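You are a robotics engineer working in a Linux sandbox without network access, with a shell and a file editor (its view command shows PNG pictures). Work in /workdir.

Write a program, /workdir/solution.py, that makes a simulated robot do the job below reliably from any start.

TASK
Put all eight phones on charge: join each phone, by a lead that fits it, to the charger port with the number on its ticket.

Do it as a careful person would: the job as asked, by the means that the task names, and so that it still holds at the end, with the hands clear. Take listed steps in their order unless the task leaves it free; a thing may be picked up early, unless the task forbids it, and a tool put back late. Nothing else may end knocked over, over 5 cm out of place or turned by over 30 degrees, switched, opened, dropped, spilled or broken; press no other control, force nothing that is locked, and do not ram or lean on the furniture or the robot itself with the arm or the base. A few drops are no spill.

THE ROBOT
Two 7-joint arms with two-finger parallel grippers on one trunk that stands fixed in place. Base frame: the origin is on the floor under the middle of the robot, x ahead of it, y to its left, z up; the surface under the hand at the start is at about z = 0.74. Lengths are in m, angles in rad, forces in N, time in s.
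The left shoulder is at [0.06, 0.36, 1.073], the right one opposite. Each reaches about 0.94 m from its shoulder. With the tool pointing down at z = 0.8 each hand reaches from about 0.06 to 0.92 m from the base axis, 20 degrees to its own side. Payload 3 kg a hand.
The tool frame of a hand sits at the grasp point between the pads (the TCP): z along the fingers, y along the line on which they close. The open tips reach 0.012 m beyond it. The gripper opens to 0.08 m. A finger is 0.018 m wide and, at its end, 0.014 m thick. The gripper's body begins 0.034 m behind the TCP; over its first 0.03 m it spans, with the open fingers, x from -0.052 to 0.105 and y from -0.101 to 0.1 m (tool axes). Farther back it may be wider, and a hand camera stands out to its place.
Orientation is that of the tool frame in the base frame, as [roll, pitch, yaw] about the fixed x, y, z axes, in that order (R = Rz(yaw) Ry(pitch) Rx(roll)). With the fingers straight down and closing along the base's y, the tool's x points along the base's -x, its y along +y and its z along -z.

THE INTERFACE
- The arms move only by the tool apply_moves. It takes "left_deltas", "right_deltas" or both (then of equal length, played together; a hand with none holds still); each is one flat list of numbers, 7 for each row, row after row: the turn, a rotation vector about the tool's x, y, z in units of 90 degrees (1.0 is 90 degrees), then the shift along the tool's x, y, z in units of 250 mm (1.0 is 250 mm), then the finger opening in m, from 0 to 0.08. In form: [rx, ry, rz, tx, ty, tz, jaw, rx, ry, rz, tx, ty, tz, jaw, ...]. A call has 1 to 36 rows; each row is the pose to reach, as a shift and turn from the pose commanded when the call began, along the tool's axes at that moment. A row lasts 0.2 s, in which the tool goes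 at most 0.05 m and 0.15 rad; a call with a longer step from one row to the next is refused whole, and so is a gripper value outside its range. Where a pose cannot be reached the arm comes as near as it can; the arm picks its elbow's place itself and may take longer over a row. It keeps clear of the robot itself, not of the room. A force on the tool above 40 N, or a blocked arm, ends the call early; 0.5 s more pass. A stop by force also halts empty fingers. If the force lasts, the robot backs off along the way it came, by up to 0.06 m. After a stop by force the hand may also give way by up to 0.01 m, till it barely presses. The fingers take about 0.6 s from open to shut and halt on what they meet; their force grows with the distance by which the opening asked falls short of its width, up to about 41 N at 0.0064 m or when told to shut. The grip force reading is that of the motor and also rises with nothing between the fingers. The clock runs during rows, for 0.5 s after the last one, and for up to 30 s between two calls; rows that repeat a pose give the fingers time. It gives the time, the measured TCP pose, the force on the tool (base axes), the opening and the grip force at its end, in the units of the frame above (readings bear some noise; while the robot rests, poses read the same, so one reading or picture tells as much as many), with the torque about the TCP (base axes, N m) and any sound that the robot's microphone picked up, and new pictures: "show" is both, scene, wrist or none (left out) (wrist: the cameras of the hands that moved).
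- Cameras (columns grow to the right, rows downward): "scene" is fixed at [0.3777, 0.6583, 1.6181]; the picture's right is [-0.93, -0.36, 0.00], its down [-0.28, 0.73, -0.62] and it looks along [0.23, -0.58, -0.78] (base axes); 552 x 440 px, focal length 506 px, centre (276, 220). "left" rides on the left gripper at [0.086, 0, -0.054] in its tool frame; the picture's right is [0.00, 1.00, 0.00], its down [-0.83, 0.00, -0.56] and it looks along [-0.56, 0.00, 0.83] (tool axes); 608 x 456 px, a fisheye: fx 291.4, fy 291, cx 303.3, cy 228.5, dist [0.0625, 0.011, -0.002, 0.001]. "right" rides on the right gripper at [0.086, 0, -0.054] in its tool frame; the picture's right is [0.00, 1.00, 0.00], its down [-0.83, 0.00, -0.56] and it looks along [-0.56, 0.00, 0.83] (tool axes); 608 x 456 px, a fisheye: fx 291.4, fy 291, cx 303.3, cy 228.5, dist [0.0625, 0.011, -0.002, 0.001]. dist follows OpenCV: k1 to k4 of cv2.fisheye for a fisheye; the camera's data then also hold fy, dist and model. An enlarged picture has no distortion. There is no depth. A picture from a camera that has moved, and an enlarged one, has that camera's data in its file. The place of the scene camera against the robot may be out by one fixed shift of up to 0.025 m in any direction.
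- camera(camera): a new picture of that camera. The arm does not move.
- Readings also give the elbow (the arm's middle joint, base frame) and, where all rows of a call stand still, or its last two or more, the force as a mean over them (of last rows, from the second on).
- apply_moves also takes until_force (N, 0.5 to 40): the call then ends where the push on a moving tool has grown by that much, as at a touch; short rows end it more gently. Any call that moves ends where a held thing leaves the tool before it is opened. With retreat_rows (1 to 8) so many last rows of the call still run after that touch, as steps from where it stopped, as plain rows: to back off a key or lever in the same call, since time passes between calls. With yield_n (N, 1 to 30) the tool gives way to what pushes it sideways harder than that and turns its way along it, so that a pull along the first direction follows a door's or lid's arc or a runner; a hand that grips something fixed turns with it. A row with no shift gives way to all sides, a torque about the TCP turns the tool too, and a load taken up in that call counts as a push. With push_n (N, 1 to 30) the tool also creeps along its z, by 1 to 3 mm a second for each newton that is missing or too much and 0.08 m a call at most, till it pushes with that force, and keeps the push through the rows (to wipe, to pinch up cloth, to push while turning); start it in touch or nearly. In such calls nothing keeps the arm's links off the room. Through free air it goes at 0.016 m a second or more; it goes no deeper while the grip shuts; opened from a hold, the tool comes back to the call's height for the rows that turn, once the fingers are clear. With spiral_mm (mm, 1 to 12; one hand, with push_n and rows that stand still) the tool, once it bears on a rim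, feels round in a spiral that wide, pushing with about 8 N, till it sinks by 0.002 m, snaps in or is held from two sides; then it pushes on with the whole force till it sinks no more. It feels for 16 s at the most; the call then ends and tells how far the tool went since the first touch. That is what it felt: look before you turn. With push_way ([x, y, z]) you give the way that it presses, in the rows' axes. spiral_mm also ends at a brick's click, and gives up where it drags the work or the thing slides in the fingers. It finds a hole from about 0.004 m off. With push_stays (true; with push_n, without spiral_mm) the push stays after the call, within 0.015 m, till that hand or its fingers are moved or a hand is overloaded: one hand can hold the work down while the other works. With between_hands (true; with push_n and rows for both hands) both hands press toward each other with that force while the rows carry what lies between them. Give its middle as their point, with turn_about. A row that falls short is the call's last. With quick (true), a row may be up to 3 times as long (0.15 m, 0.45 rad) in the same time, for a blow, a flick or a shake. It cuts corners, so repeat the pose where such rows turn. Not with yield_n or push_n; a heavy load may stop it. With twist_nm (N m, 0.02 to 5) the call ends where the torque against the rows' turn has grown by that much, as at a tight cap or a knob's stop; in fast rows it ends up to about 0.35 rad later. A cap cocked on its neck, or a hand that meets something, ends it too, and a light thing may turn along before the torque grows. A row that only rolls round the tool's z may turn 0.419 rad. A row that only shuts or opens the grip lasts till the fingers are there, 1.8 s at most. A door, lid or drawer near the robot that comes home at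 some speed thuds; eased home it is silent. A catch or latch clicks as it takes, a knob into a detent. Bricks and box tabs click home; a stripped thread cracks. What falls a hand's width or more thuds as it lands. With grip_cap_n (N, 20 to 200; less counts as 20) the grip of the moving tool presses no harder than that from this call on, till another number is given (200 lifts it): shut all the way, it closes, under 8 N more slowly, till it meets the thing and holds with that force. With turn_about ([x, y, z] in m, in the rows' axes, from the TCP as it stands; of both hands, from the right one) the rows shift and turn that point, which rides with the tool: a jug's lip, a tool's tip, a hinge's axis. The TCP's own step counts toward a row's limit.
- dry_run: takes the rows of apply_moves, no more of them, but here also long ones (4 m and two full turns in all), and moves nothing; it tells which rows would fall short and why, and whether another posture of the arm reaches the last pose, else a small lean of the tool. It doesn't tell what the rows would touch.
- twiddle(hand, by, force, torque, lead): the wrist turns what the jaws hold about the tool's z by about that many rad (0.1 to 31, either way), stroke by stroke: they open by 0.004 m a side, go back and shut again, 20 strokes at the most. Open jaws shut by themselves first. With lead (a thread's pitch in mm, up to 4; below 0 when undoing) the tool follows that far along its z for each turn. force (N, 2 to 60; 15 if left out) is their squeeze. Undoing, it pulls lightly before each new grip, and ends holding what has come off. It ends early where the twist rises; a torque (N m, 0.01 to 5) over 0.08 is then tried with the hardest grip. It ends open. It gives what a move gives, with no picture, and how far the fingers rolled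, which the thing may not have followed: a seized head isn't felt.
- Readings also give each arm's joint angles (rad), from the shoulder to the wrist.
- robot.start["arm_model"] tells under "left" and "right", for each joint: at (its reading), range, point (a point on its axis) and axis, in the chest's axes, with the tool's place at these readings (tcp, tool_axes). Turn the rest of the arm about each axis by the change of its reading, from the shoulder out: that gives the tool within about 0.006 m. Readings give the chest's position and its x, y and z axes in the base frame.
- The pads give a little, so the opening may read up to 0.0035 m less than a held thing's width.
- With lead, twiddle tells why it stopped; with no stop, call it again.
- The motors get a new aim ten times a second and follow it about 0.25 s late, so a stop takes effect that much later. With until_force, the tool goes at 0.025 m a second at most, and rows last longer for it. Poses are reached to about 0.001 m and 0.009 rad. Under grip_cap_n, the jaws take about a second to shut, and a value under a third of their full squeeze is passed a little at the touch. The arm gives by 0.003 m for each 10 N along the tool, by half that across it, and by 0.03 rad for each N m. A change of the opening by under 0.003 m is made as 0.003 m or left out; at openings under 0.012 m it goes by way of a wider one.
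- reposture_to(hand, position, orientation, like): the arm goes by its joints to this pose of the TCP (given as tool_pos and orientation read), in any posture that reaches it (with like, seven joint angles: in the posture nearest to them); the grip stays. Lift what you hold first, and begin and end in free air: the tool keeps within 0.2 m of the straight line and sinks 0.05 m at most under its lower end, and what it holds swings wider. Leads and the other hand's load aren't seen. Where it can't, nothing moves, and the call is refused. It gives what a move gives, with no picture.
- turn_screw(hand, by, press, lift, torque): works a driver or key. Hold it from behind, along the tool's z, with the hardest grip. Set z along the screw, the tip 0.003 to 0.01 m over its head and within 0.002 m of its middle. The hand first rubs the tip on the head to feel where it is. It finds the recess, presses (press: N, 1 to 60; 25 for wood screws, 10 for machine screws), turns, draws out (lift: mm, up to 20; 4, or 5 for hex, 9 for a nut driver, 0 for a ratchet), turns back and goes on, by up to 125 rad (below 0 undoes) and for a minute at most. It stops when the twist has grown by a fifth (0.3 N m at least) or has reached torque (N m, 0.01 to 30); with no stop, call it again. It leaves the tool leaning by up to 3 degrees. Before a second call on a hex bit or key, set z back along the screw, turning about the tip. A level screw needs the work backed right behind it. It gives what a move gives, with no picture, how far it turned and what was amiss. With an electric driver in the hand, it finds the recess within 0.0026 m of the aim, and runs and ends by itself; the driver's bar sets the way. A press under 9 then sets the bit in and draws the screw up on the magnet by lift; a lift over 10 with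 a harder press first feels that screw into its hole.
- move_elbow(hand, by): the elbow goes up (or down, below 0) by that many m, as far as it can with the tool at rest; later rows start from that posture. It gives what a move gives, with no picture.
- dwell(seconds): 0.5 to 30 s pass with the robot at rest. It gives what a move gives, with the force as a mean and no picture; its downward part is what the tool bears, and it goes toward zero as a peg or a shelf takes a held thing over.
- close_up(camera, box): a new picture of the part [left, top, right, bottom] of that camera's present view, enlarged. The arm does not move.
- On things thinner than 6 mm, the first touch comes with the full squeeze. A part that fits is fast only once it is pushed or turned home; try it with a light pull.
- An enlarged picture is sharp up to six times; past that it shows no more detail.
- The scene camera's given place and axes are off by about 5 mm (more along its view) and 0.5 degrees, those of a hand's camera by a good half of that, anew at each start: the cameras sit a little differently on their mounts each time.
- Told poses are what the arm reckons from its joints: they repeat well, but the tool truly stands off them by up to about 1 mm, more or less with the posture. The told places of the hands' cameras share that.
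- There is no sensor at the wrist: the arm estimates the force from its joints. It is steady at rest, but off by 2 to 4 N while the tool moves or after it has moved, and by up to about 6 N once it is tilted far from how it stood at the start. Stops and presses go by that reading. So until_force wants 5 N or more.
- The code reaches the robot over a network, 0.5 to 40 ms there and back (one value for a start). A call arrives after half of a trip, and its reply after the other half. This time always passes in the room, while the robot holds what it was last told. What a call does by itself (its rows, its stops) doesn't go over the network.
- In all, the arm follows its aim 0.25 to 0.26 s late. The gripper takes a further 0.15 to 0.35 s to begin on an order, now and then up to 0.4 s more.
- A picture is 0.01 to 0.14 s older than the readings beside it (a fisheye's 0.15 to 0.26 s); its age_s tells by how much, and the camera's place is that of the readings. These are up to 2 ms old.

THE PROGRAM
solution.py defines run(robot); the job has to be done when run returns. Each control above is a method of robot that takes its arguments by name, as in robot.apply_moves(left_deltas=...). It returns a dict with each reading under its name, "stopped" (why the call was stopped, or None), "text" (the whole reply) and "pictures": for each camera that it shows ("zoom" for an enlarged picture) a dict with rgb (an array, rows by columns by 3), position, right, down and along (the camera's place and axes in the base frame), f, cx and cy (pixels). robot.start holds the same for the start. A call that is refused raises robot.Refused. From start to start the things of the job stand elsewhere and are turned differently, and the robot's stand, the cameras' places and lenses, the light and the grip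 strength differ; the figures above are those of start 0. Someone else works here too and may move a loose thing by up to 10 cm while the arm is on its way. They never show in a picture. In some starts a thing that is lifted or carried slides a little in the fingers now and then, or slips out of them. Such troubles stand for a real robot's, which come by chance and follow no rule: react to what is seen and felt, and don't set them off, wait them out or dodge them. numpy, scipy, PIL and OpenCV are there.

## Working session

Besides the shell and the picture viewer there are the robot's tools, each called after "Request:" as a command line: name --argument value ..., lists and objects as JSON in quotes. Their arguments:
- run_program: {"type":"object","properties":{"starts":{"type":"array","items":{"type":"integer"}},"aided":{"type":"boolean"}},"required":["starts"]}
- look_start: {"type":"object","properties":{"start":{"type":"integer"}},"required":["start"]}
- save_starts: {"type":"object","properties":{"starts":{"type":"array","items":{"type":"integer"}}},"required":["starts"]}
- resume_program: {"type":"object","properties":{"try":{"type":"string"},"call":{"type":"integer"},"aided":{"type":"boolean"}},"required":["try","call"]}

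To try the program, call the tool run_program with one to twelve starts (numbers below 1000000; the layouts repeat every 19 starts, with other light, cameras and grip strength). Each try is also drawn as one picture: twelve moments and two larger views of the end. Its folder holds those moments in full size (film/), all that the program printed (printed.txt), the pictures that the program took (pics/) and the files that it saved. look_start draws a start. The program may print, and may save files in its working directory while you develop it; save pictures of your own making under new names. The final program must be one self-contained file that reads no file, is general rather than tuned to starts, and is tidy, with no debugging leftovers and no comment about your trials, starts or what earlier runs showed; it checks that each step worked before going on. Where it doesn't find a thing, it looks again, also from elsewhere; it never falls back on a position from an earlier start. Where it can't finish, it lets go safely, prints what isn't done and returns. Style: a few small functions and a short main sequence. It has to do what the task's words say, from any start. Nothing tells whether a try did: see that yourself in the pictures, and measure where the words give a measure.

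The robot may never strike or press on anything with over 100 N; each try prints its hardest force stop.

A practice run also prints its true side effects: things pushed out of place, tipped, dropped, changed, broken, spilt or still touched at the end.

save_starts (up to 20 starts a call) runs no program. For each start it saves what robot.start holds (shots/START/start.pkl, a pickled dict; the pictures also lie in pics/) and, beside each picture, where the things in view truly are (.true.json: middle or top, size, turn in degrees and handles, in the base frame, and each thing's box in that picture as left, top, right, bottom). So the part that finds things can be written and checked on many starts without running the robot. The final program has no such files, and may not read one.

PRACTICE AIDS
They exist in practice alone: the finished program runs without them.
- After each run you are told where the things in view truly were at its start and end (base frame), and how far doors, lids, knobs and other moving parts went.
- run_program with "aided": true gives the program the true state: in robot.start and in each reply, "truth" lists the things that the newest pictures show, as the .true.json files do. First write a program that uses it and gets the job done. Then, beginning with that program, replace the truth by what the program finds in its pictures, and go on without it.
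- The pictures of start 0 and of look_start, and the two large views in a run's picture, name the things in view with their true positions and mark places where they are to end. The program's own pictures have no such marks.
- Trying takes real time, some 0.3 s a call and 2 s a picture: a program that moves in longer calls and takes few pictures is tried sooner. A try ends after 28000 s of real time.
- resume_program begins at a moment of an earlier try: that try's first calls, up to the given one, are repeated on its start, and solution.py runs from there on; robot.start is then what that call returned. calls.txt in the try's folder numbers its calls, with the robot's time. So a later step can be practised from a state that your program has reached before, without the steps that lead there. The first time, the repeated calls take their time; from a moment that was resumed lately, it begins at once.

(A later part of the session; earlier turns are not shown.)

Request:
run_program --starts '[0]' --aided true

```text
start 0: the program ran to its end; ended at 16 s after 13 calls; force stops 0; side effects: none; picture: runs/002_start0/film.png
truly, at the start (base frame, m): short white lead middle [0.493, 0.303, 0.742]; white usb a plug middle [0.651, 0.277, 0.744], turned -104.0 degrees; white usb c plug middle [0.578, 0.262, 0.743], turned -104.0 degrees; short white lead middle [0.606, -0.263, 0.743]; white usb a plug middle [0.757, -0.306, 0.744], turned -107.0 degrees; white usb c plug middle [0.684, -0.316, 0.743], turned -107.0 degrees; short black lead middle [0.517, 0.392, 0.742]; black usb a plug middle [0.677, 0.391, 0.744], turned -95.0 degrees; black round plug middle [0.609, 0.365, 0.745], turned -95.0 degrees; short white lead middle [0.598, -0.329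, 0.742]; white usb a plug middle [0.75, -0.38, 0.744], turned -113.0 degrees; white usb c plug middle [0.676, -0.383, 0.743], turned -113.0 degrees; short white lead middle [0.629, 0.41, 0.743]; white usb a plug middle [0.777, 0.359, 0.744], turned -109.0 degrees; white usb c plug middle [0.704, 0.351, 0.743], turned -109.0 degrees; short black lead middle [0.481, -0.249, 0.742]
truly, at the end (base frame, m): short white lead middle [0.493, 0.303, 0.742]; white usb a plug middle [0.651, 0.277, 0.744], turned -104.0 degrees; white usb c plug middle [0.578, 0.262, 0.743], turned -104.0 degrees; short white lead middle [0.606, -0.263, 0.743]; white usb a plug middle [0.757, -0.306, 0.744], turned -107.0 degrees; white usb c plug middle [0.684, -0.316, 0.743], turned -107.0 degrees; short black lead middle [0.517, 0.392, 0.742]; black usb a plug middle [0.677, 0.391, 0.744], turned -95.0 degrees; black round plug middle [0.609, 0.365, 0.745], turned -95.0 degrees; short white lead middle [0.598, -0.329, 0.742]; white usb a plug middle [0.75, -0.38, 0.744], turned -113.0 degrees; white usb c plug middle [0.676, -0.383, 0.743], turned -113.0 degrees; short white lead middle [0.629, 0.41, 0.743]; white usb a plug middle [0.777, 0.359, 0.744], turned -109.0 degrees; white usb c plug middle [0.704, 0.351, 0.743], turned -109.0 degrees; short black lead middle [0.481, -0.249, 0.742]
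 [0.651, 0.277, 0.744], 'size': [0.016, 0.008, 0.042], 'yaw': -104.0, 'tilt': 90, 'foot_top_z': [0.74, 0.749]}, {'name': 'white usb c plug', 'centre': [0.578, 0.262, 0.743], 'size': [0.012, 0.007, 0.04], 'yaw': -104.0, 'tilt': 90, 'foot_top_z': [0.74, 0.747]}, {'name': 'short white lead', 'centre': [0.606, -0.263, 0.743], 'corners': [[0.522, -0.264, 0.748], [0.737, -0.3, 0.744], [0.737, -0.3, 0.744], [0.525, -0.224, 0.742]], 'top_z': 0.748}, {'name': 'white usb a plug', 'centre': [0.757, -0.306, 0.744], 'size': [0.016, 0.008, 0.042], 'yaw': -107.0, 'tilt': 90, 'foot_top_z': [0.74, 0.748]}, {'name': 'white usb c plug', 'centre': [0.684, -0.316, 0.743], 'size': [0.012, 0.007, 0.04], 'yaw': -107.0, 'tilt': 90, 'foot_top_z': [0.74, 0.747]}, {'name': 'short black lead', 'centre': [0.517, 0.392, 0.742], 'corners': [[0.417, 0.388, 0.742], [0.657, 0.393, 0.744], [0.657, 0.393, 0.744], [0.419, 0.409, 0.742]], 'top_z': 0.745}, {'name': 'black usb a plug', 'centre': [0.677, 0.391, 0.744], 'size': [0.016, 0.008, 0.042], 'yaw': -95.0, 'tilt': 90, 'foot_top_z': [0.74, 0.748]}, {'name': 'black round plug', 'centre': [0.609, 0.365, 0.745], 'size': [0.01, 0.01, 0.042], 'yaw': -95.0, 'tilt': 90, 'foot_top_z': [0.74, 0.749]}, {'name': 'short white lead', 'centre': [0.598, -0.329, 0.742], 'corners': [[0.502, -0.302, 0.742], [0.731, -0.372, 0.744], [0.731, -0.372, 0.744], [0.511, -0.283, 0.742]], 'top_z': 0.744}, {'name': 'white usb a plug', 'centre': [0.75, -0.38, 0.744], 'size': [0.016, 0.008, 0.042], 'yaw': -113.0, 'tilt': 90, 'foot_top_z': [0.74, 0.748]}, {'name': 'white usb c plug', 'centre': [0.676, -0.383, 0.743], 'size': [0.012, 0.007, 0.04], 'yaw': -113.0, 'tilt': 90, 'foot_top_z': [0.74, 0.747]}, {'name': 'short white lead', 'centre': [0.629, 0.41, 0.743], 'corners': [[0.54, 0.422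, 0.745], [0.758, 0.366, 0.744], [0.758, 0.366, 0.744], [0.55, 0.454, 0.742]], 'top_z': 0.746}, {'name': 'white usb a plug', 'centre': [0.777, 0.359, 0.744], 'size': [0.016, 0.008, 0.042], 'yaw': -109.0, 'tilt': 90, 'foot_top_z': [0.74, 0.748]}, {'name': 'white usb c plug', 'centre': [0.704, 0.351, 0.743], 'size': [0.012, 0.007, 0.04], 'yaw': -109.0, 'tilt': 90, 'foot_top_z': [0.74, 0.747]}, {'name': 'short black lead', 'centre': [0.481, -0.249, 0.742], 'corners': [[0.382, -0.24, 0.741], [0.62, -0.265, 0.744], [0.62, -0.265, 0.744], [0.386, -0.22, 0.742]], 'top_z': 0.745}], 'pictures': {'right': ['position', 'right', 'down', 'along', 'f', 'cx', 'cy', 'fy', 'dist', 'model', 'age_s', 'rgb']}}
```

```bash
cd /workdir; ls -R runs/002_start0; cat runs/002_start0/calls.txt | cut -c1-300; grep -v '^\[{\|^{' runs/002_start0/printed.txt | head -120
```

```text
runs/002_start0:
calls.txt
film
film.png
pics
printed.txt
solution.py

runs/002_start0/film:
00_0s.png
01_0s.png
02_6s.png
03_6s.png
04_6s.png
05_6s.png
06_12s.png
07_12s.png
08_12s.png
09_12s.png
10_16s.png
11_16s.png

runs/002_start0/pics:
000_left.json
000_left.png
000_right.json
000_right.png
000_scene.json
000_scene.png
002_zoom.json
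002_zoom.png
003_left.json
003_left.png
004_left.json
004_left.png
006_zoom.json
006_zoom.png
007_left.json
007_left.png
008_zoom.json
008_zoom.png
009_zoom.json
009_zoom.png
010_zoom.json
010_zoom.png
011_zoom.json
011_zoom.png
014_left.json
014_left.png
015_right.json
015_right.png
1 1.8 s apply_moves
2 1.8 s close_up
3 4.1 s apply_moves
4 5.6 s apply_moves
5 5.7 s close_up
6 9.5 s apply_moves
7 9.5 s close_up
8 9.5 s close_up
9 9.6 s close_up
10 9.6 s close_up
11 11.5 s apply_moves
12 14.0 s apply_moves
13 16.2 s apply_moves
time: 1.8
left_tool_pos: [0.5004, 0.3502, 1.0995]
left_orientation: [-3.14, 0.002, -3.141]
left_force: [0.8, -0.6, -0.7]
left_torque: [0.12, 0.21, -0.04]
left_width: 0.08
left_gripper_force: 0.1
left_joint angles: [0.065, -0.347, -0.038, 2.367, -0.012, 1.121, 0.033]
left_elbow: [0.0299, 0.3651, 1.3981]
right_tool_pos: [0.5072, -0.3417, 1.1662]
right_orientation: [-3.142, -0.002, -3.14]
right_force: [0.9, 0.8, 0.8]
right_torque: [0.0, 0.04, 0.03]
right_width: 0.08
right_gripper_force: 0.0
right_joint angles: [0.056, -0.354, -0.014, 2.199, -0.005, 1.299, 0.044]
right_elbow: [0.028, -0.3629, 1.3979]
left joints allow a turn about the tool's z of: [4.538, -2.094]
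chest position: [0.0002, -0.0001, 1.0731]
chest axes: [[1.0, 0.0001, -0.0003], [-0.0001, 1.0, 0.0001], [0.0003, -0.0001, 1.0]]
2.20 times; it has an f, cx and cy of its own
time: 4.1
left_tool_pos: [0.5503, 0.0196, 0.9999]
left_orientation: [3.138, -0.002, -3.14]
left_force: [-0.1, -0.4, 1.2]
left_torque: [0.06, 0.03, -0.06]
left_width: 0.08
left_gripper_force: 0.1
left_joint angles: [0.335, 0.229, 0.288, 1.972, -0.08, 0.955, 0.663]
left_elbow: [0.1928, 0.2892, 1.3628]
right_tool_pos: [0.5069, -0.3417, 1.1667]
right_orientation: [-3.142, -0.002, -3.14]
right_force: [1.4, -0.4, 2.4]
right_torque: [-0.03, 0.09, -0.01]
right_width: 0.08
right_gripper_force: 0.0
right_joint angles: [0.056, -0.354, -0.014, 2.199, -0.005, 1.299, 0.044]
right_elbow: [0.028, -0.3629, 1.3979]
left joints allow a turn about the tool's z of: [4.887, -1.396]
chest position: [-0.0002, 0.0002, 1.0731]
chest axes: [[1.0, -0.0001, 0.0001], [0.0001, 1.0, -0.0002], [-0.0001, 0.0002, 1.0]]
time: 5.6
left_tool_pos: [0.4493, 0.0199, 0.9001]
left_orientation: [-3.138, 0.606, 3.142]
left_force: [0.5, 1.4, 0.2]
left_torque: [-0.2, 0.29, -0.01]
left_width: 0.08
left_gripper_force: 0.0
left_joint angles: [0.593, 0.143, 0.119, 2.445, -1.415, 0.396, 2.007]
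left_elbow: [0.1591, 0.2819, 1.374]
right_tool_pos: [0.507, -0.3418, 1.1666]
right_orientation: [-3.142, -0.002, -3.14]
right_force: [1.2, -0.5, 2.3]
right_torque: [0.05, 0.21, 0.01]
right_width: 0.08
right_gripper_force: 0.0
right_joint angles: [0.056, -0.354, -0.014, 2.199, -0.005, 1.299, 0.044]
right_elbow: [0.028, -0.3629, 1.3979]
left joints allow a turn about the tool's z of: [5.585, 0.0]
chest position: [-0.0002, 0.0001, 1.0731]
chest axes: [[1.0, 0.0, 0.0001], [0.0, 1.0, 0.0], [-0.0001, 0.0, 1.0]]
1.77 times; it has an f, cx and cy of its own
time: 9.5
left_tool_pos: [0.4303, 0.0197, 0.7994]
left_orientation: [-3.142, 0.801, 3.142]
left_force: [-0.2, 1.3, 0.6]
left_torque: [-0.19, 0.17, -0.01]
left_width: 0.08
left_gripper_force: 0.0
left_joint angles: [2.028, 0.988, -0.998, 2.58, 0.024, -0.305, 1.37]
left_elbow: [-0.0051, 0.071, 1.2102]
right_tool_pos: [0.507, -0.3419, 1.1666]
right_orientation: [-3.142, -0.002, -3.14]
right_force: [1.1, 0.2, 1.9]
right_torque: [0.06, 0.08, 0.04]
right_width: 0.08
right_gripper_force: 0.0
right_joint angles: [0.056, -0.354, -0.014, 2.199, -0.005, 1.299, 0.044]
right_elbow: [0.028, -0.3629, 1.3979]
left joints allow a turn about the tool's z of: [6.283, -1.92]
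chest position: [-0.0001, -0.0, 1.0731]
chest axes: [[1.0, 0.0, 0.0], [0.0, 1.0, 0.0], [0.0, 0.0, 1.0]]
3.52 times; it has an f, cx and cy of its own
3.57 times; it has an f, cx and cy of its own
3.65 times; it has an f, cx and cy of its own
3.69 times; it has an f, cx and cy of its own
time: 14.0
left_tool_pos: [0.6498, 0.3194, 0.8997]
left_orientation: [-3.14, -0.402, 3.138]
left_force: [0.5, -1.0, 0.1]
left_torque: [0.08, 0.13, 0.07]
left_width: 0.08
left_gripper_force: 0.0
left_joint angles: [0.759, 0.778, -0.873, 1.648, 0.546, 1.426, -0.288]
left_elbow: [0.2921, 0.2272, 1.2609]
right_tool_pos: [0.5069, -0.3422, 1.1667]
right_orientation: [-3.142, 0.0, -3.14]
right_force: [1.0, -1.1, 0.1]
right_torque: [0.24, 0.05, -0.05]
right_width: 0.08
right_gripper_force: 0.1
right_joint angles: [0.056, -0.356, -0.014, 2.199, -0.005, 1.299, 0.044]
right_elbow: [0.028, -0.3629, 1.3979]
left joints allow a turn about the tool's z of: [3.665, -2.618]
chest position: [-0.0003, -0.0002, 1.0731]
chest axes: [[1.0, 0.0, 0.0002], [0.0, 1.0, 0.0002], [-0.0002, -0.0002, 1.0]]
time: 16.2
left_tool_pos: [0.6494, 0.3196, 0.9]
left_orientation: [-3.142, -0.396, 3.14]
left_force: [0.9, -0.6, 0.2]
left_torque: [-0.05, 0.12, -0.07]
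left_width: 0.08
left_gripper_force: 0.0
left_joint angles: [0.763, 0.775, -0.874, 1.653, 0.546, 1.421, -0.284]
left_elbow: [0.2908, 0.2269, 1.2621]
right_tool_pos: [0.6507, -0.3202, 0.901]
right_orientation: [-3.14, -0.398, -3.14]
right_force: [0.8, -0.7, 1.3]
right_torque: [0.02, -0.04, -0.07]
right_width: 0.08
```

View /workdir/runs/002_start0/film.png

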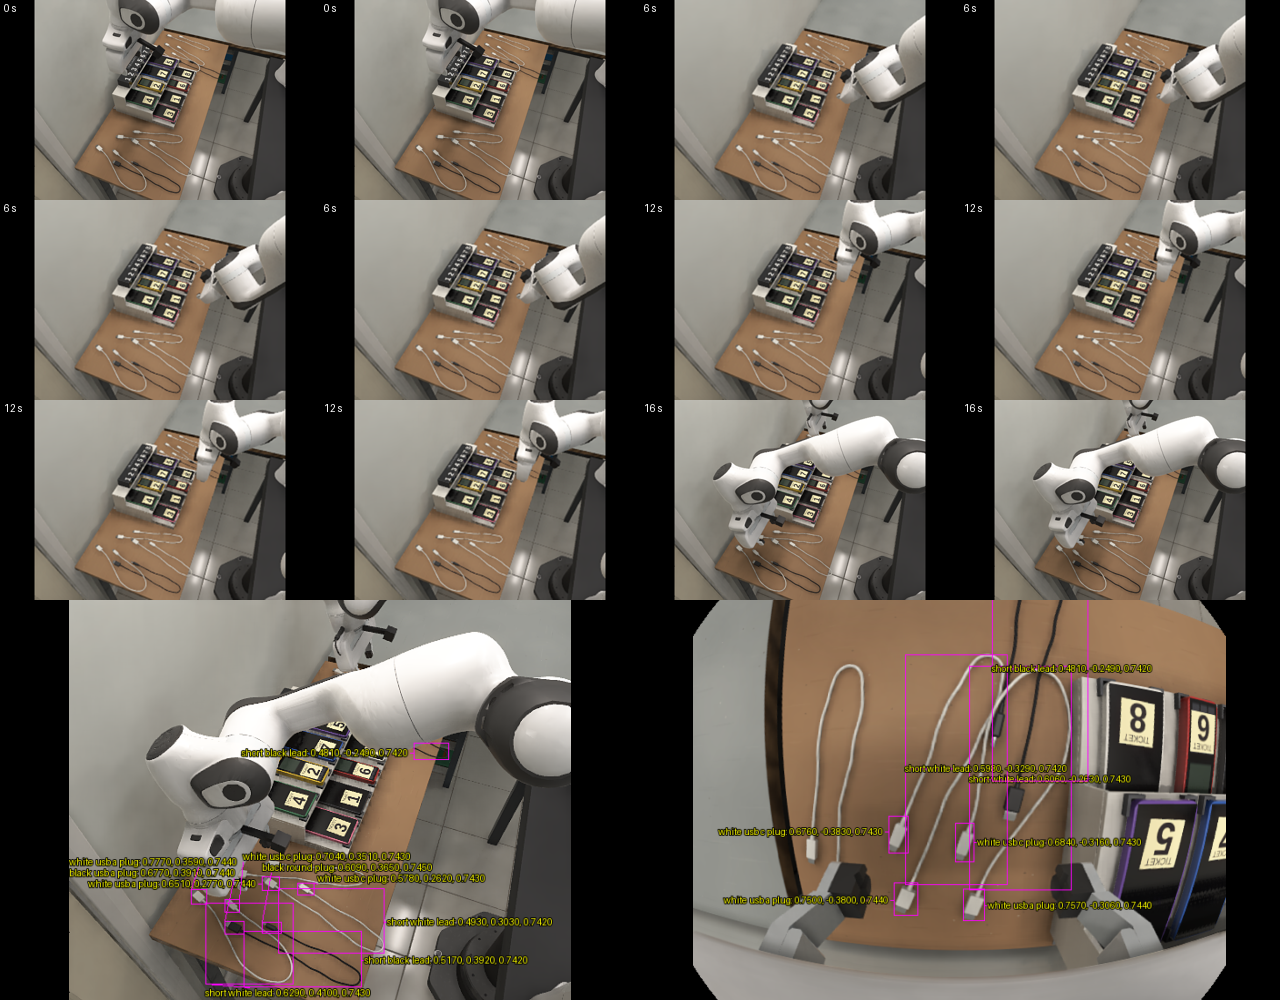

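```bash
cd /workdir; cat > tile.py <<'EOF'
import sys, cv2, numpy as np
def tile(ims, cols=3, out='view/t.png', labels=None):
    h=max(i.shape[0] for i in ims); w=max(i.shape[1] for i in ims)
    rows=(len(ims)+cols-1)//cols
    o=np.zeros((rows*h,cols*w,3),np.uint8)
    for k,i in enumerate(ims):
        if i.ndim==2: i=np.dstack([i]*3)
        y,x=k//cols*h,k%cols*w
        o[y:y+i.shape[0],x:x+i.shape[1]]=i
        if labels: cv2.putText(o,str(labels[k]),(x+3,y+14),0,0.5,(0,255,255),1)
    cv2.imwrite(out,o)
if __name__=='__main__':
    cols=int(sys.argv[1]); fs=sys.argv[2:]
    tile([cv2.imread(f) for f in fs],cols,labels=[f.split('/')[-1] for f in fs])
EOF
cd /workdir; P=runs/002_start0/pics; python3 tile.py 3 $P/002_zoom.png $P/003_left.png $P/004_left.png $P/006_zoom.png $P/007_left.png $P/014_left.png; cp view/t.png view/a.png;  python3 tile.py 2 $P/008_zoom.png $P/009_zoom.png $P/010_zoom.png $P/011_zoom.png; cat $P/008_zoom.json $P/007_left.json
```

```text
{"position": [0.3313, 0.0209, 0.7753], "right": [-0.0001, 1.0, -0.0003], "down": [0.1701, 0.0004, 0.9854], "along": [0.9854, 0.0001, -0.1701], "f": 1027.1, "cx": 619.3, "cy": 587.6, "age_s": 0.194}{"position": [0.3313, 0.0209, 0.7753], "right": [-0.0005, 1.0, -0.0006], "down": [0.1699, 0.0007, 0.9855], "along": [0.9855, 0.0004, -0.1699], "f": 291.4, "cx": 303.3, "cy": 228.5, "fy": 291.0, "dist": [0.0625, 0.011, -0.002, 0.001], "model": "fisheye", "age_s": 0.197}
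```

View /workdir/view/a.png

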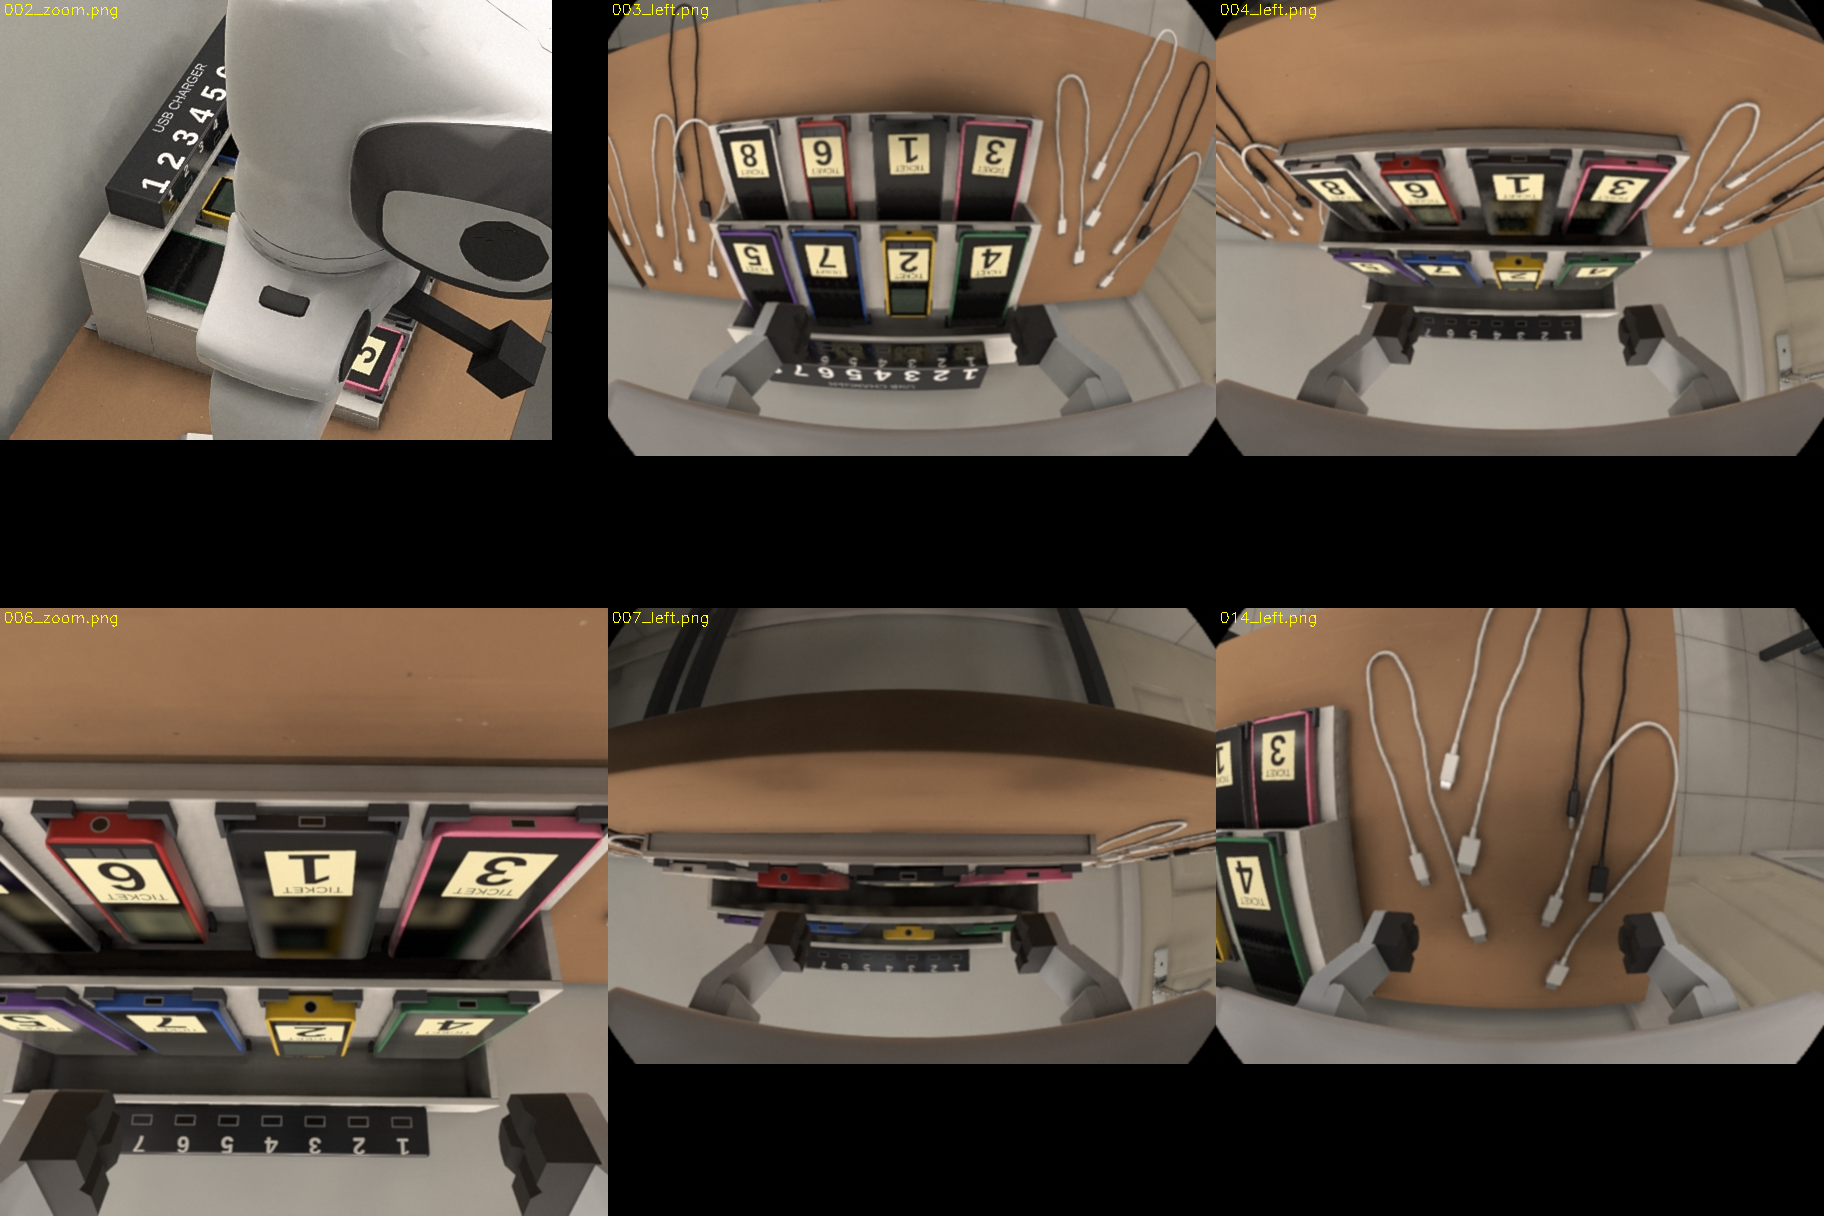

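View /workdir/view/t.png

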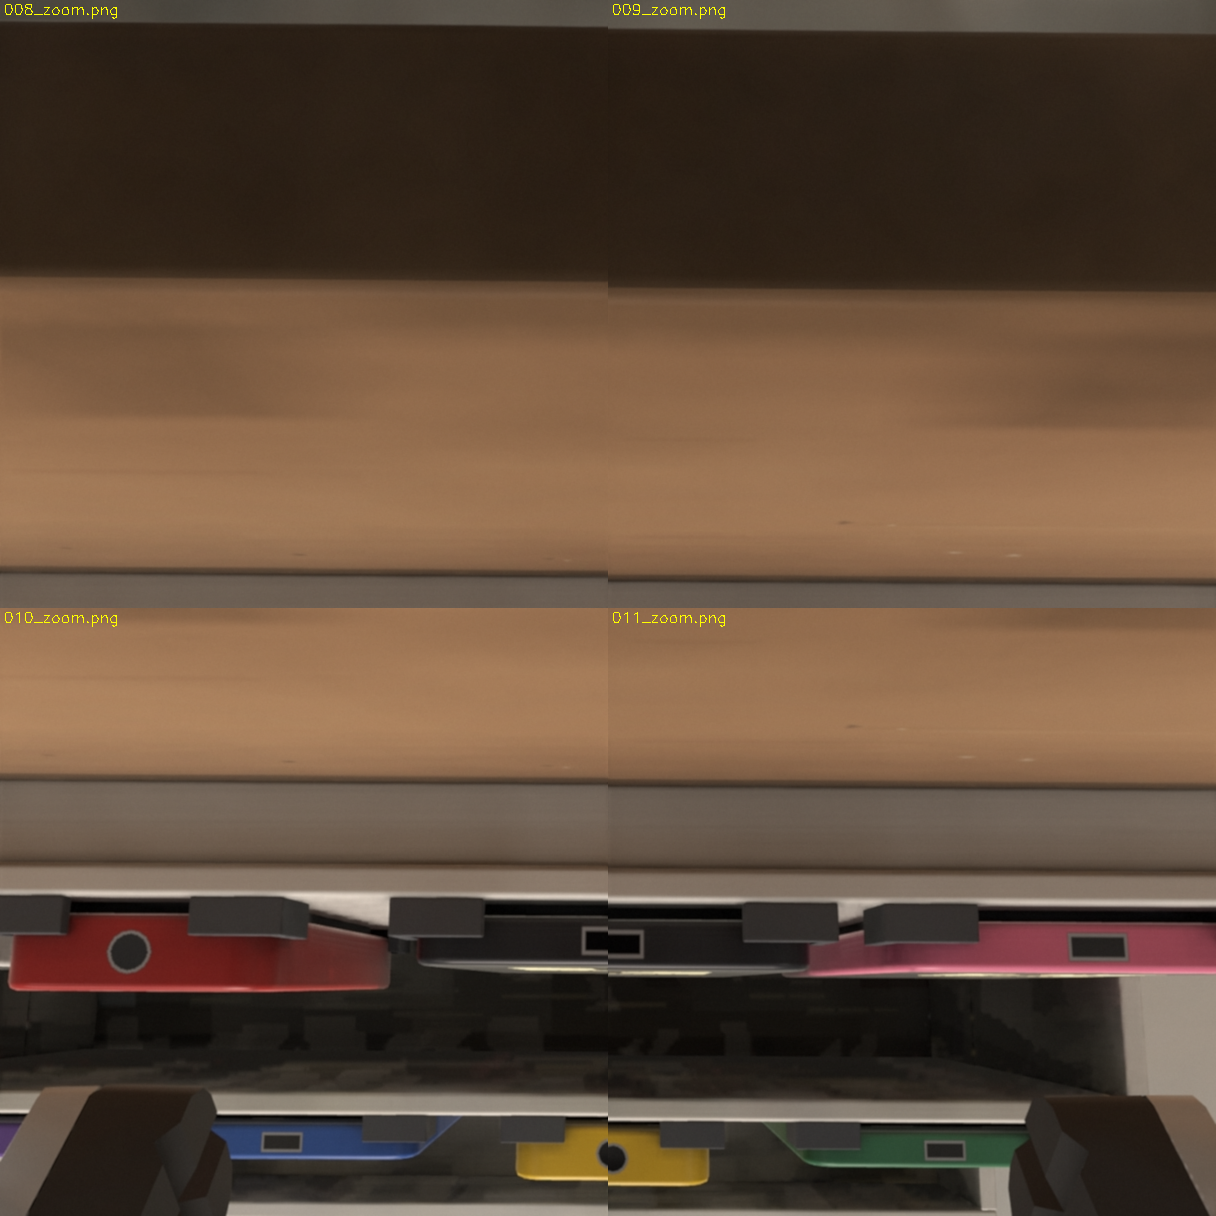

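```bash
cd /workdir; mkdir -p src; cat > dev.py <<'EOF'
import json, cv2, numpy as np
from tile import tile
np.set_printoptions(precision=4, suppress=True, linewidth=160)
class Pic:
    def __init__(s, path):
        d=json.load(open(path+'.json')); s.d=d
        s.bgr=cv2.imread(path+'.png')
        s.p=np.array(d['position']); R=np.array([d['right'],d['down'],d['along']]).T
        u,_,v=np.linalg.svd(R); s.R=u@v
        s.f=np.array([d['f'],d.get('fy',d['f'])]); s.c=np.array([d['cx'],d['cy']]); s.k=d.get('dist')
    def ray(s,uv):
        q=(np.atleast_2d(np.array(uv,float))+0.5-s.c)/s.f
        if s.k is not None:
            rd=np.linalg.norm(q,axis=1); t=rd.copy(); k=s.k
            for _ in range(12): t=rd/(1+k[0]*t**2+k[1]*t**4+k[2]*t**6+k[3]*t**8)
            d=np.c_[q*(np.sin(t)/np.maximum(rd,1e-9))[:,None],np.cos(t)]
        else:
            d=np.c_[q,np.ones(len(q))]; d/=np.linalg.norm(d,axis=1)[:,None]
        return d@s.R.T
    def proj(s,P):
        q=(np.atleast_2d(P)-s.p)@s.R
        if s.k is not None:
            r=np.hypot(q[:,0],q[:,1]); t=np.arctan2(r,q[:,2]); k=s.k
            xy=q[:,:2]*(t*(1+k[0]*t**2+k[1]*t**4+k[2]*t**6+k[3]*t**8)/np.maximum(r,1e-9))[:,None]
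        else: xy=q[:,:2]/q[:,2:]
        return xy*s.f+s.c-0.5
    def onz(s,uv,z):
        d=s.ray(uv); return s.p+d*((z-s.p[2])/d[:,2:])
def tri(obs):
    A=np.zeros((3,3)); b=np.zeros(3)
    for pic,uv in obs:
        d=pic.ray(uv)[0]; M=np.eye(3)-np.outer(d,d); A+=M; b+=M@pic.p
    X=np.linalg.solve(A,b)
    return X,[float(np.round(np.linalg.norm(pic.proj(X)[0]-uv),1)) for pic,uv in obs]
EOF
python3 -c "
from dev import *
P='runs/002_start0/pics/'
a=Pic(P+'006_zoom'); b=Pic(P+'010_zoom'); c=Pic(P+'011_zoom'); d=Pic(P+'007_left'); e=Pic(P+'003_left')
print(a.bgr.shape,b.bgr.shape)
print('red',tri([(a,(99,216)),(b,(129,343))]))
print('black',tri([(a,(311,213)),(c,(5,335))]))
print('pink',tri([(a,(523,216)),(c,(490,339))]))
print('blue',tri([(a,(153,392)),(b,(282,534))]))
print('yellow',tri([(a,(310,399)),(c,(4,547))]))
print('green',tri([(a,(467,396)),(c,(337,542))]))
print('p1',tri([(a,(401,514)),(d,(349,348))]))
print('p7',tri([(a,(142,512)),(d,(216,347))]))
"

```

```text
(608, 608, 3) (608, 608, 3)
red (array([ 0.5313, -0.0695,  0.7707]), [2.4, 5.4])
black (array([0.5318, 0.0199, 0.769 ]), [0.7, 1.7])
pink (array([0.5327, 0.1094, 0.7697]), [0.4, 1.0])
blue (array([ 0.6318, -0.07  ,  0.8197]), [1.2, 2.6])
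yellow (array([0.6351, 0.0191, 0.8227]), [0.7, 1.5])
green (array([0.6335, 0.1085, 0.8211]), [0.1, 0.3])
p1 (array([0.7583, 0.0881, 0.8797]), [0.8, 0.4])
p7 (array([ 0.75  , -0.105 ,  0.8792]), [0.2, 0.1])
```

```bash
cd /workdir; cat > src/explore_base.py <<'EOF'
import numpy as np, cv2, pickle, json
from scipy.spatial.transform import Rotation as Rot
np.set_printoptions(precision=4, suppress=True, linewidth=160)
def pose(r, h):
    return np.array(r[h+'_tool_pos']), Rot.from_euler('xyz', r[h+'_orientation']).as_matrix()
def R_of(yaw=0, pitch=0, roll=0):
    return Rot.from_euler('z', yaw).as_matrix() @ Rot.from_euler('y', -pitch).as_matrix() @ Rot.from_euler('x', roll).as_matrix() @ np.diag([-1.,1,-1])
def proj(pic,P):
    R=np.array([pic['right'],pic['down'],pic['along']]).T
    q=(np.atleast_2d(P)-pic['position'])@R
    if 'dist' in pic:
        r=np.hypot(q[:,0],q[:,1]); t=np.arctan2(r,q[:,2]); k=pic['dist']
        xy=q[:,:2]*(t*(1+k[0]*t**2+k[1]*t**4+k[2]*t**6+k[3]*t**8)/np.maximum(r,1e-9))[:,None]
    else: xy=q[:,:2]/q[:,2:]
    return xy*pic['f']+[pic['cx'],pic['cy']]
LOG=[]
class H:
    def __init__(s, robot, h):
        s.robot, s.h = robot, h
        s.p, s.R = pose(robot.start, h); s.jaw=robot.start[h+'_width']; s.r=robot.start
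    def go(s, p, R=None, jaw=None, hold=1, step=0.04, **kw):
        p=np.array(p,float); R = s.R if R is None else R; jaw = s.jaw if jaw is None else jaw
        d = s.R.T@(p-s.p); rv = Rot.from_matrix(s.R.T@R).as_rotvec()
        n = int(max(1, np.ceil(np.linalg.norm(d)/step), np.ceil(np.linalg.norm(rv)/0.13)))
        rows=[]
        for i in list(range(1,n+1))+[n]*hold:
            rows += list(rv*i/n/(np.pi/2))+list(d*i/n/0.25)+[jaw]
        r = s.robot.apply_moves(**{s.h+'_deltas':[float(x) for x in rows]}, **kw)
        s.p, s.R, s.jaw = p, R, jaw; s.r=r
        if r['stopped'] or 'push_n' in kw: s.p,s.R=pose(r,s.h)
        s.say(r)
        return r
    def say(s,r):
        h=s.h
        extra=[l for l in r['text'].split('\n') if not l.startswith(('left_','right_','chest','time','left joints','right joints'))]
        print(r['time'],h,r[h+'_tool_pos'],r[h+'_orientation'],'F',r[h+'_force'],'w',r[h+'_width'],r[h+'_gripper_force'],'q',r[h+'_joint angles'],r['stopped'],extra)
    def shot(s,tag):
        r=s.robot.camera(camera=s.h); s.pic=r['pictures'][s.h]; s.keep(tag,s.pic); return s.pic
    def keep(s,tag,pic):
        d={k:(v.tolist() if hasattr(v,'tolist') else v) for k,v in pic.items() if k!='rgb'}
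        d['tool_pos']=s.r[s.h+'_tool_pos']; d['tool_rpy']=s.r[s.h+'_orientation']; d['hand']=s.h
        json.dump(d,open(f'x_{tag}.json','w')); cv2.imwrite(f'x_{tag}.png',pic['rgb'][:,:,::-1])
    def zoom(s,tag,P,half=50):
        p,R=pose(s.r,s.h); c=s.robot.start['pictures'][s.h]
        p0,R0=pose(s.robot.start,s.h); T=R@R0.T
        pic=dict(c,position=p+T@(c['position']-p0),right=T@c['right'],down=T@c['down'],along=T@c['along'])
        u,v=proj(pic,np.array(P))[0]
        r=s.robot.close_up(camera=s.h, box=[float(max(0,u-half)),float(max(0,v-half)),float(min(608,u+half)),float(min(456,v+half))])
        s.keep(tag,r['pictures']['zoom']); return r['pictures']['zoom']
EOF
cat src/explore_base.py - > solution.py <<'EOF'
def run(robot):
    L=H(robot,'left'); Rr=H(robot,'right')
    Rr.go([0.45,-0.45,1.1])
    # plugs from above
    L.go([0.68,0.27,0.84],R_of(0,-0.5)); L.shot('la')
    L.zoom('A1',[0.651,0.277,0.744],45); L.zoom('C1',[0.578,0.262,0.744],45)
    L.go([0.70,0.37,0.84],R_of(0,-0.5)); L.shot('lb')
    L.zoom('A2',[0.677,0.391,0.744],45); L.zoom('R1',[0.609,0.365,0.744],45)
    L.go([0.70,0.25,0.86],R_of(0,-0.5)); L.shot('lc')
    L.zoom('C3',[0.66,0.225,0.744],45); L.zoom('A3',[0.715,0.28,0.744],45)
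    # from the side
    L.go([0.66,0.36,0.86],R_of(-1.57,0))
    L.go([0.655,0.31,0.79],R_of(-1.57,0)); L.shot('ld')
    L.zoom('A1s',[0.651,0.277,0.744],45);L.zoom('C1s',[0.578,0.262,0.744],45)
    L.go([0.66,0.36,0.88],R_of(-1.57,0))
    L.go([0.66,0.32,0.88],R_of(-2.9,0))
    L.go([0.67,0.272,0.78],R_of(-2.9,0)); L.shot('le')
    L.zoom('A1f',[0.665,0.274,0.744],45)
    L.go([0.66,0.32,0.92],R_of(-2.9,0))
    L.go([0.66,0.32,0.92],R_of(-1.5,0))
    L.go([0.55,0.25,0.95],R_of(0,0))
    L.go([0.66,0.05,0.98],R_of(0,0)); L.shot('lf')
    L.go([0.71,0.05,0.89],R_of(0,0)); L.shot('lg')
    L.zoom('P2',[0.757,0.056,0.88],50)
    L.go([0.70,0.05,0.89],R_of(0,0.4)); 
    L.zoom('P2b',[0.757,0.056,0.88],50)
    L.go([0.6,0.05,0.95],R_of(0,0)); 
    L.go([0.49,0.11,0.85],R_of(0,0)); 
    L.go([0.49,0.11,0.78],R_of(0,0)); L.shot('lh')
    L.zoom('pink',[0.533,0.11,0.77],50)
    L.go([0.49,0.11,0.78],jaw=0.016,hold=5); L.shot('li')
    L.zoom('pinkb',[0.51,0.11,0.775],50)
    L.go([0.49,0.11,0.95],R_of(0,0),jaw=0.08); 
    Rr.go([0.69,-0.3,0.86],R_of(0,-0.5)); Rr.shot('ra')
    Rr.zoom('R2',[0.57,-0.28,0.744],45);Rr.zoom('A4',[0.64,-0.27,0.744],45)
    Rr.go([0.72,-0.44,0.86],R_of(0,-0.5)); Rr.shot('rb')
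    Rr.zoom('C4',[0.69,-0.47,0.744],45)
EOF
```

```text
(no output)
```

Request:
run_program --starts '[0]'

```text
start 0: the program ran to its end; ended at 45 s after 49 calls; force stops 0; side effects: none; picture: runs/003_start0/film.png
truly, at the start (base frame, m): short white lead middle [0.493, 0.303, 0.742]; white usb a plug middle [0.651, 0.277, 0.744], turned -104.0 degrees; white usb c plug middle [0.578, 0.262, 0.743], turned -104.0 degrees; short white lead middle [0.606, -0.263, 0.743]; white usb a plug middle [0.757, -0.306, 0.744], turned -107.0 degrees; white usb c plug middle [0.684, -0.316, 0.743], turned -107.0 degrees; short black lead middle [0.517, 0.392, 0.742]; black usb a plug middle [0.677, 0.391, 0.744], turned -95.0 degrees; black round plug middle [0.609, 0.365, 0.745], turned -95.0 degrees; short white lead middle [0.598, -0.329, 0.742]; white usb a plug middle [0.75, -0.38, 0.744], turned -113.0 degrees; white usb c plug middle [0.676, -0.383, 0.743], turned -113.0 degrees; short white lead middle [0.629, 0.41, 0.743]; white usb a plug middle [0.777, 0.359, 0.744], turned -109.0 degrees; white usb c plug middle [0.704, 0.351, 0.743], turned -109.0 degrees; short black lead middle [0.481, -0.249, 0.742]
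truly, at the end (base frame, m): short white lead middle [0.493, 0.303, 0.742]; white usb a plug middle [0.651, 0.277, 0.744], turned -104.0 degrees; white usb c plug middle [0.578, 0.262, 0.743], turned -104.0 degrees; short white lead middle [0.606, -0.263, 0.743]; white usb a plug middle [0.757, -0.306, 0.744], turned -107.0 degrees; white usb c plug middle [0.684, -0.316, 0.743], turned -107.0 degrees; short black lead middle [0.517, 0.392, 0.742]; black usb a plug middle [0.677, 0.391, 0.744], turned -95.0 degrees; black round plug middle [0.609, 0.365, 0.745], turned -95.0 degrees; short white lead middle [0.598, -0.329, 0.742]; white usb a plug middle [0.75, -0.38, 0.744], turned -113.0 degrees; white usb c plug middle [0.676, -0.383, 0.743], turned -113.0 degrees; short white lead middle [0.629, 0.41, 0.743]; white usb a plug middle [0.777, 0.359, 0.744], turned -109.0 degrees; white usb c plug middle [0.704, 0.351, 0.743], turned -109.0 degrees; short black lead middle [0.481, -0.249, 0.742]
6, -1.6] w 0.08 0.0 q [-0.279, 0.368, 0.361, 2.012, -0.18, 0.792, -1.307] None ['stops so far: 2']
25.9 left [0.5501, 0.2501, 0.9498] [-3.14, 0.0, -3.14] F [0.6, -0.3, -1.0] w 0.08 0.0 q [-0.075, 0.042, 0.295, 2.365, -0.014, 0.738, 0.232] None ['stops so far: 2']
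28.0 left [0.6602, 0.0502, 0.9802] [-3.14, 0.0, -3.142] F [0.2, -0.9, -0.6] w 0.08 0.0 q [0.185, 0.494, 0.346, 1.648, -0.185, 1.031, 0.586] None ['stops so far: 2']
29.4 left [0.71, 0.0505, 0.8897] [-3.14, -0.002, -3.142] F [0.3, -0.4, -0.2] w 0.08 0.1 q [0.22, 0.752, 0.29, 1.461, -0.237, 0.965, 0.571] None ['stops so far: 2']
31.0 left [0.7003, 0.0509, 0.8907] [-3.138, 0.403, -3.138] F [-0.2, 1.4, 0.0] w 0.08 0.1 q [0.374, 0.592, 0.08, 1.82, -0.541, 0.412, 0.899] None ['stops so far: 2']
32.5 left [0.6002, 0.0499, 0.9499] [3.139, 0.0, -3.141] F [0.9, 0.1, 0.0] w 0.08 0.1 q [0.192, 0.379, 0.356, 1.908, -0.169, 0.885, 0.632] None ['stops so far: 2']
34.2 left [0.49, 0.1103, 0.8506] [3.139, 0.0, -3.141] F [2.2, -0.6, 0.6] w 0.08 0.1 q [0.168, 0.264, 0.339, 2.407, -0.187, 0.494, 0.66] None ['stops so far: 2']
35.4 left [0.4896, 0.1101, 0.7801] [3.139, -0.002, -3.141] F [1.2, 0.1, 0.3] w 0.08 0.1 q [0.241, 0.452, 0.239, 2.37, -0.312, 0.347, 0.754] None ['stops so far: 2']
38.2 left [0.4897, 0.1101, 0.7801] [3.139, 0.0, -3.141] F [1.0, 0.0, 0.4] w 0.0157 0.1 q [0.241, 0.454, 0.239, 2.37, -0.312, 0.347, 0.754] None ['stops so far: 2']
40.0 left [0.4892, 0.1101, 0.9504] [-3.14, 0.005, -3.14] F [0.3, -1.1, -0.3] w 0.08 0.1 q [0.136, 0.024, 0.391, 2.386, -0.016, 0.728, 0.539] None ['stops so far: 2']
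42.8 right [0.6887, -0.2995, 0.8599] [-3.138, -0.504, 3.138] F [1.7, -2.3, 3.2] w 0.08 0.0 q [0.096, 0.829, -0.017, 1.325, 0.051, 1.492, 0.066] stopped in row 11 (right hand): the arm was blocked; the commanded pose is now the measured one ['the right wrist leant on something, up to 33 N', 'stops so far: 3', 'stopped in row 11 (right hand): the arm was blocked; the commanded pose is now the measured one']
44.5 right [0.6773, -0.3009, 0.8586] [-3.142, -0.506, -3.131] F [1.2, -1.4, 2.4] w 0.08 0.0 q [0.098, 0.789, -0.017, 1.4, 0.045, 1.459, 0.054] stopped in row 2 (right hand): the arm was blocked (hand on something outside); the commanded pose is now the measured one ['the right wrist leant on something, up to 42 N', 'hardest press of base, trunk or arm so far: 42 N', 'stops so far: 4', 'stopped in row 2 (right hand): the arm was blocked (hand on something outside); the commanded pose is now the measured one']
```

```bash
cd /workdir; cut -c1-420 runs/003_start0/printed.txt | head -12; ls runs/003_start0; P=runs/003_start0; python3 - <<'EOF'
import cv2
from tile import tile
P='runs/003_start0/x_'
t=['A1','C1','A2','R1','C3','A3','A1s','C1s','A1f','R2','A4','C4']
tile([cv2.resize(cv2.imread(P+k+'.png'),(440,440),interpolation=cv2.INTER_AREA) for k in t],4,labels=t)
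EOF
```

```text
1.6 right [0.4493, -0.4502, 1.1002] [-3.142, 0.0, -3.14] F [1.5, -0.5, -0.4] w 0.08 0.1 q [-0.044, -0.483, -0.164, 2.475, -0.084, 1.147, -0.157] None []
3.9 left [0.68, 0.2703, 0.8399] [-3.14, -0.498, 3.138] F [0.3, -1.5, 0.1] w 0.08 0.1 q [0.089, 0.833, 0.051, 1.375, 0.024, 1.429, 0.117] None []
5.9 left [0.6788, 0.3223, 0.8393] [-3.137, -0.499, 3.128] F [2.4, -0.5, -0.4] w 0.08 0.0 q [0.033, 0.813, 0.026, 1.41, 0.007, 1.417, 0.042] stopped in row 4 (left hand): the arm was blocked; the commanded pose is now the measured one ['the left wrist leant on something, up to 25 N', 'stops so far: 1', 'stopped in row 4 (left hand): the arm was blocked; the commanded pose is now the measured one']
7.9 left [0.6786, 0.2808, 0.8512] [-3.14, -0.497, -3.14] F [2.0, 0.0, 0.1] w 0.08 0.1 q [0.077, 0.803, 0.045, 1.396, 0.026, 1.436, 0.108] stopped in row 3 (left hand): the arm was blocked; the commanded pose is now the measured one ['the left wrist leant on something, up to 83 N', 'stops so far: 2', 'stopped in row 3 (left hand): the arm was blocked; the commanded pose is now the measured one']
11.3 left [0.6597, 0.3606, 0.8599] [-3.14, -0.002, 1.572] F [1.4, -0.6, -0.1] w 0.08 0.0 q [-0.281, 0.471, 0.286, 2.03, -0.211, 0.67, -1.428] None ['stops so far: 2']
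12.6 left [0.6551, 0.3098, 0.7896] [-3.14, -0.002, 1.574] F [0.2, 0.3, -0.2] w 0.08 0.0 q [-0.171, 0.616, 0.248, 2.012, -0.281, 0.546, -1.295] None ['stops so far: 2']
14.1 left [0.6596, 0.36, 0.8803] [-3.14, -0.002, 1.574] F [0.5, -0.8, -0.9] w 0.08 0.0 q [-0.293, 0.431, 0.3, 2.03, -0.194, 0.709, -1.436] None ['stops so far: 2']
17.0 left [0.6601, 0.3203, 0.8803] [3.14, -0.004, 0.244] F [0.4, -0.4, -0.4] w 0.08 0.1 q [-0.457, 0.482, 0.541, 2.019, -0.367, 0.73, -2.588] None ['stops so far: 2']
18.3 left [0.6698, 0.2723, 0.78] [3.142, 0.0, 0.246] F [0.4, 0.2, 0.0] w 0.08 0.2 q [-0.291, 0.724, 0.433, 1.916, -0.506, 0.609, -2.428] None ['stops so far: 2']
19.9 left [0.6593, 0.32, 0.9197] [3.14, -0.001, 0.246] F [0.6, 0.1, -0.6] w 0.08 0.0 q [-0.496, 0.41, 0.59, 2.012, -0.311, 0.805, -2.623] None ['stops so far: 2']
22.8 left [0.6602, 0.3204, 0.9205] [-3.14, 0.0, 1.647] F [1.8, -0.6, -1.6] w 0.08 0.0 q [-0.279, 0.368, 0.361, 2.012, -0.18, 0.792, -1.307] None ['stops so far: 2']
25.9 left [0.5501, 0.2501, 0.9498] [-3.14, 0.0, -3.14] F [0.6, -0.3, -1.0] w 0.08 0.0 q [-0.075, 0.042, 0.295, 2.365, -0.014, 0.738, 0.232] None ['stops so far: 2']
calls.txt
film
film.png
pics
printed.txt
solution.py
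x_A1.json
x_A1.png
x_A1f.json
x_A1f.png
x_A1s.json
x_A1s.png
x_A2.json
x_A2.png
x_A3.json
x_A3.png
x_A4.json
x_A4.png
x_C1.json
x_C1.png
x_C1s.json
x_C1s.png
x_C3.json
x_C3.png
x_C4.json
x_C4.png
x_P2.json
x_P2.png
x_P2b.json
x_P2b.png
x_R1.json
x_R1.png
x_R2.json
x_R2.png
x_la.json
x_la.png
x_lb.json
x_lb.png
x_lc.json
x_lc.png
x_ld.json
x_ld.png
x_le.json
x_le.png
x_lf.json
x_lf.png
x_lg.json
x_lg.png
x_lh.json
x_lh.png
x_li.json
x_li.png
x_pink.json
x_pink.png
x_pinkb.json
x_pinkb.png
x_ra.json
x_ra.png
x_rb.json
x_rb.png
```

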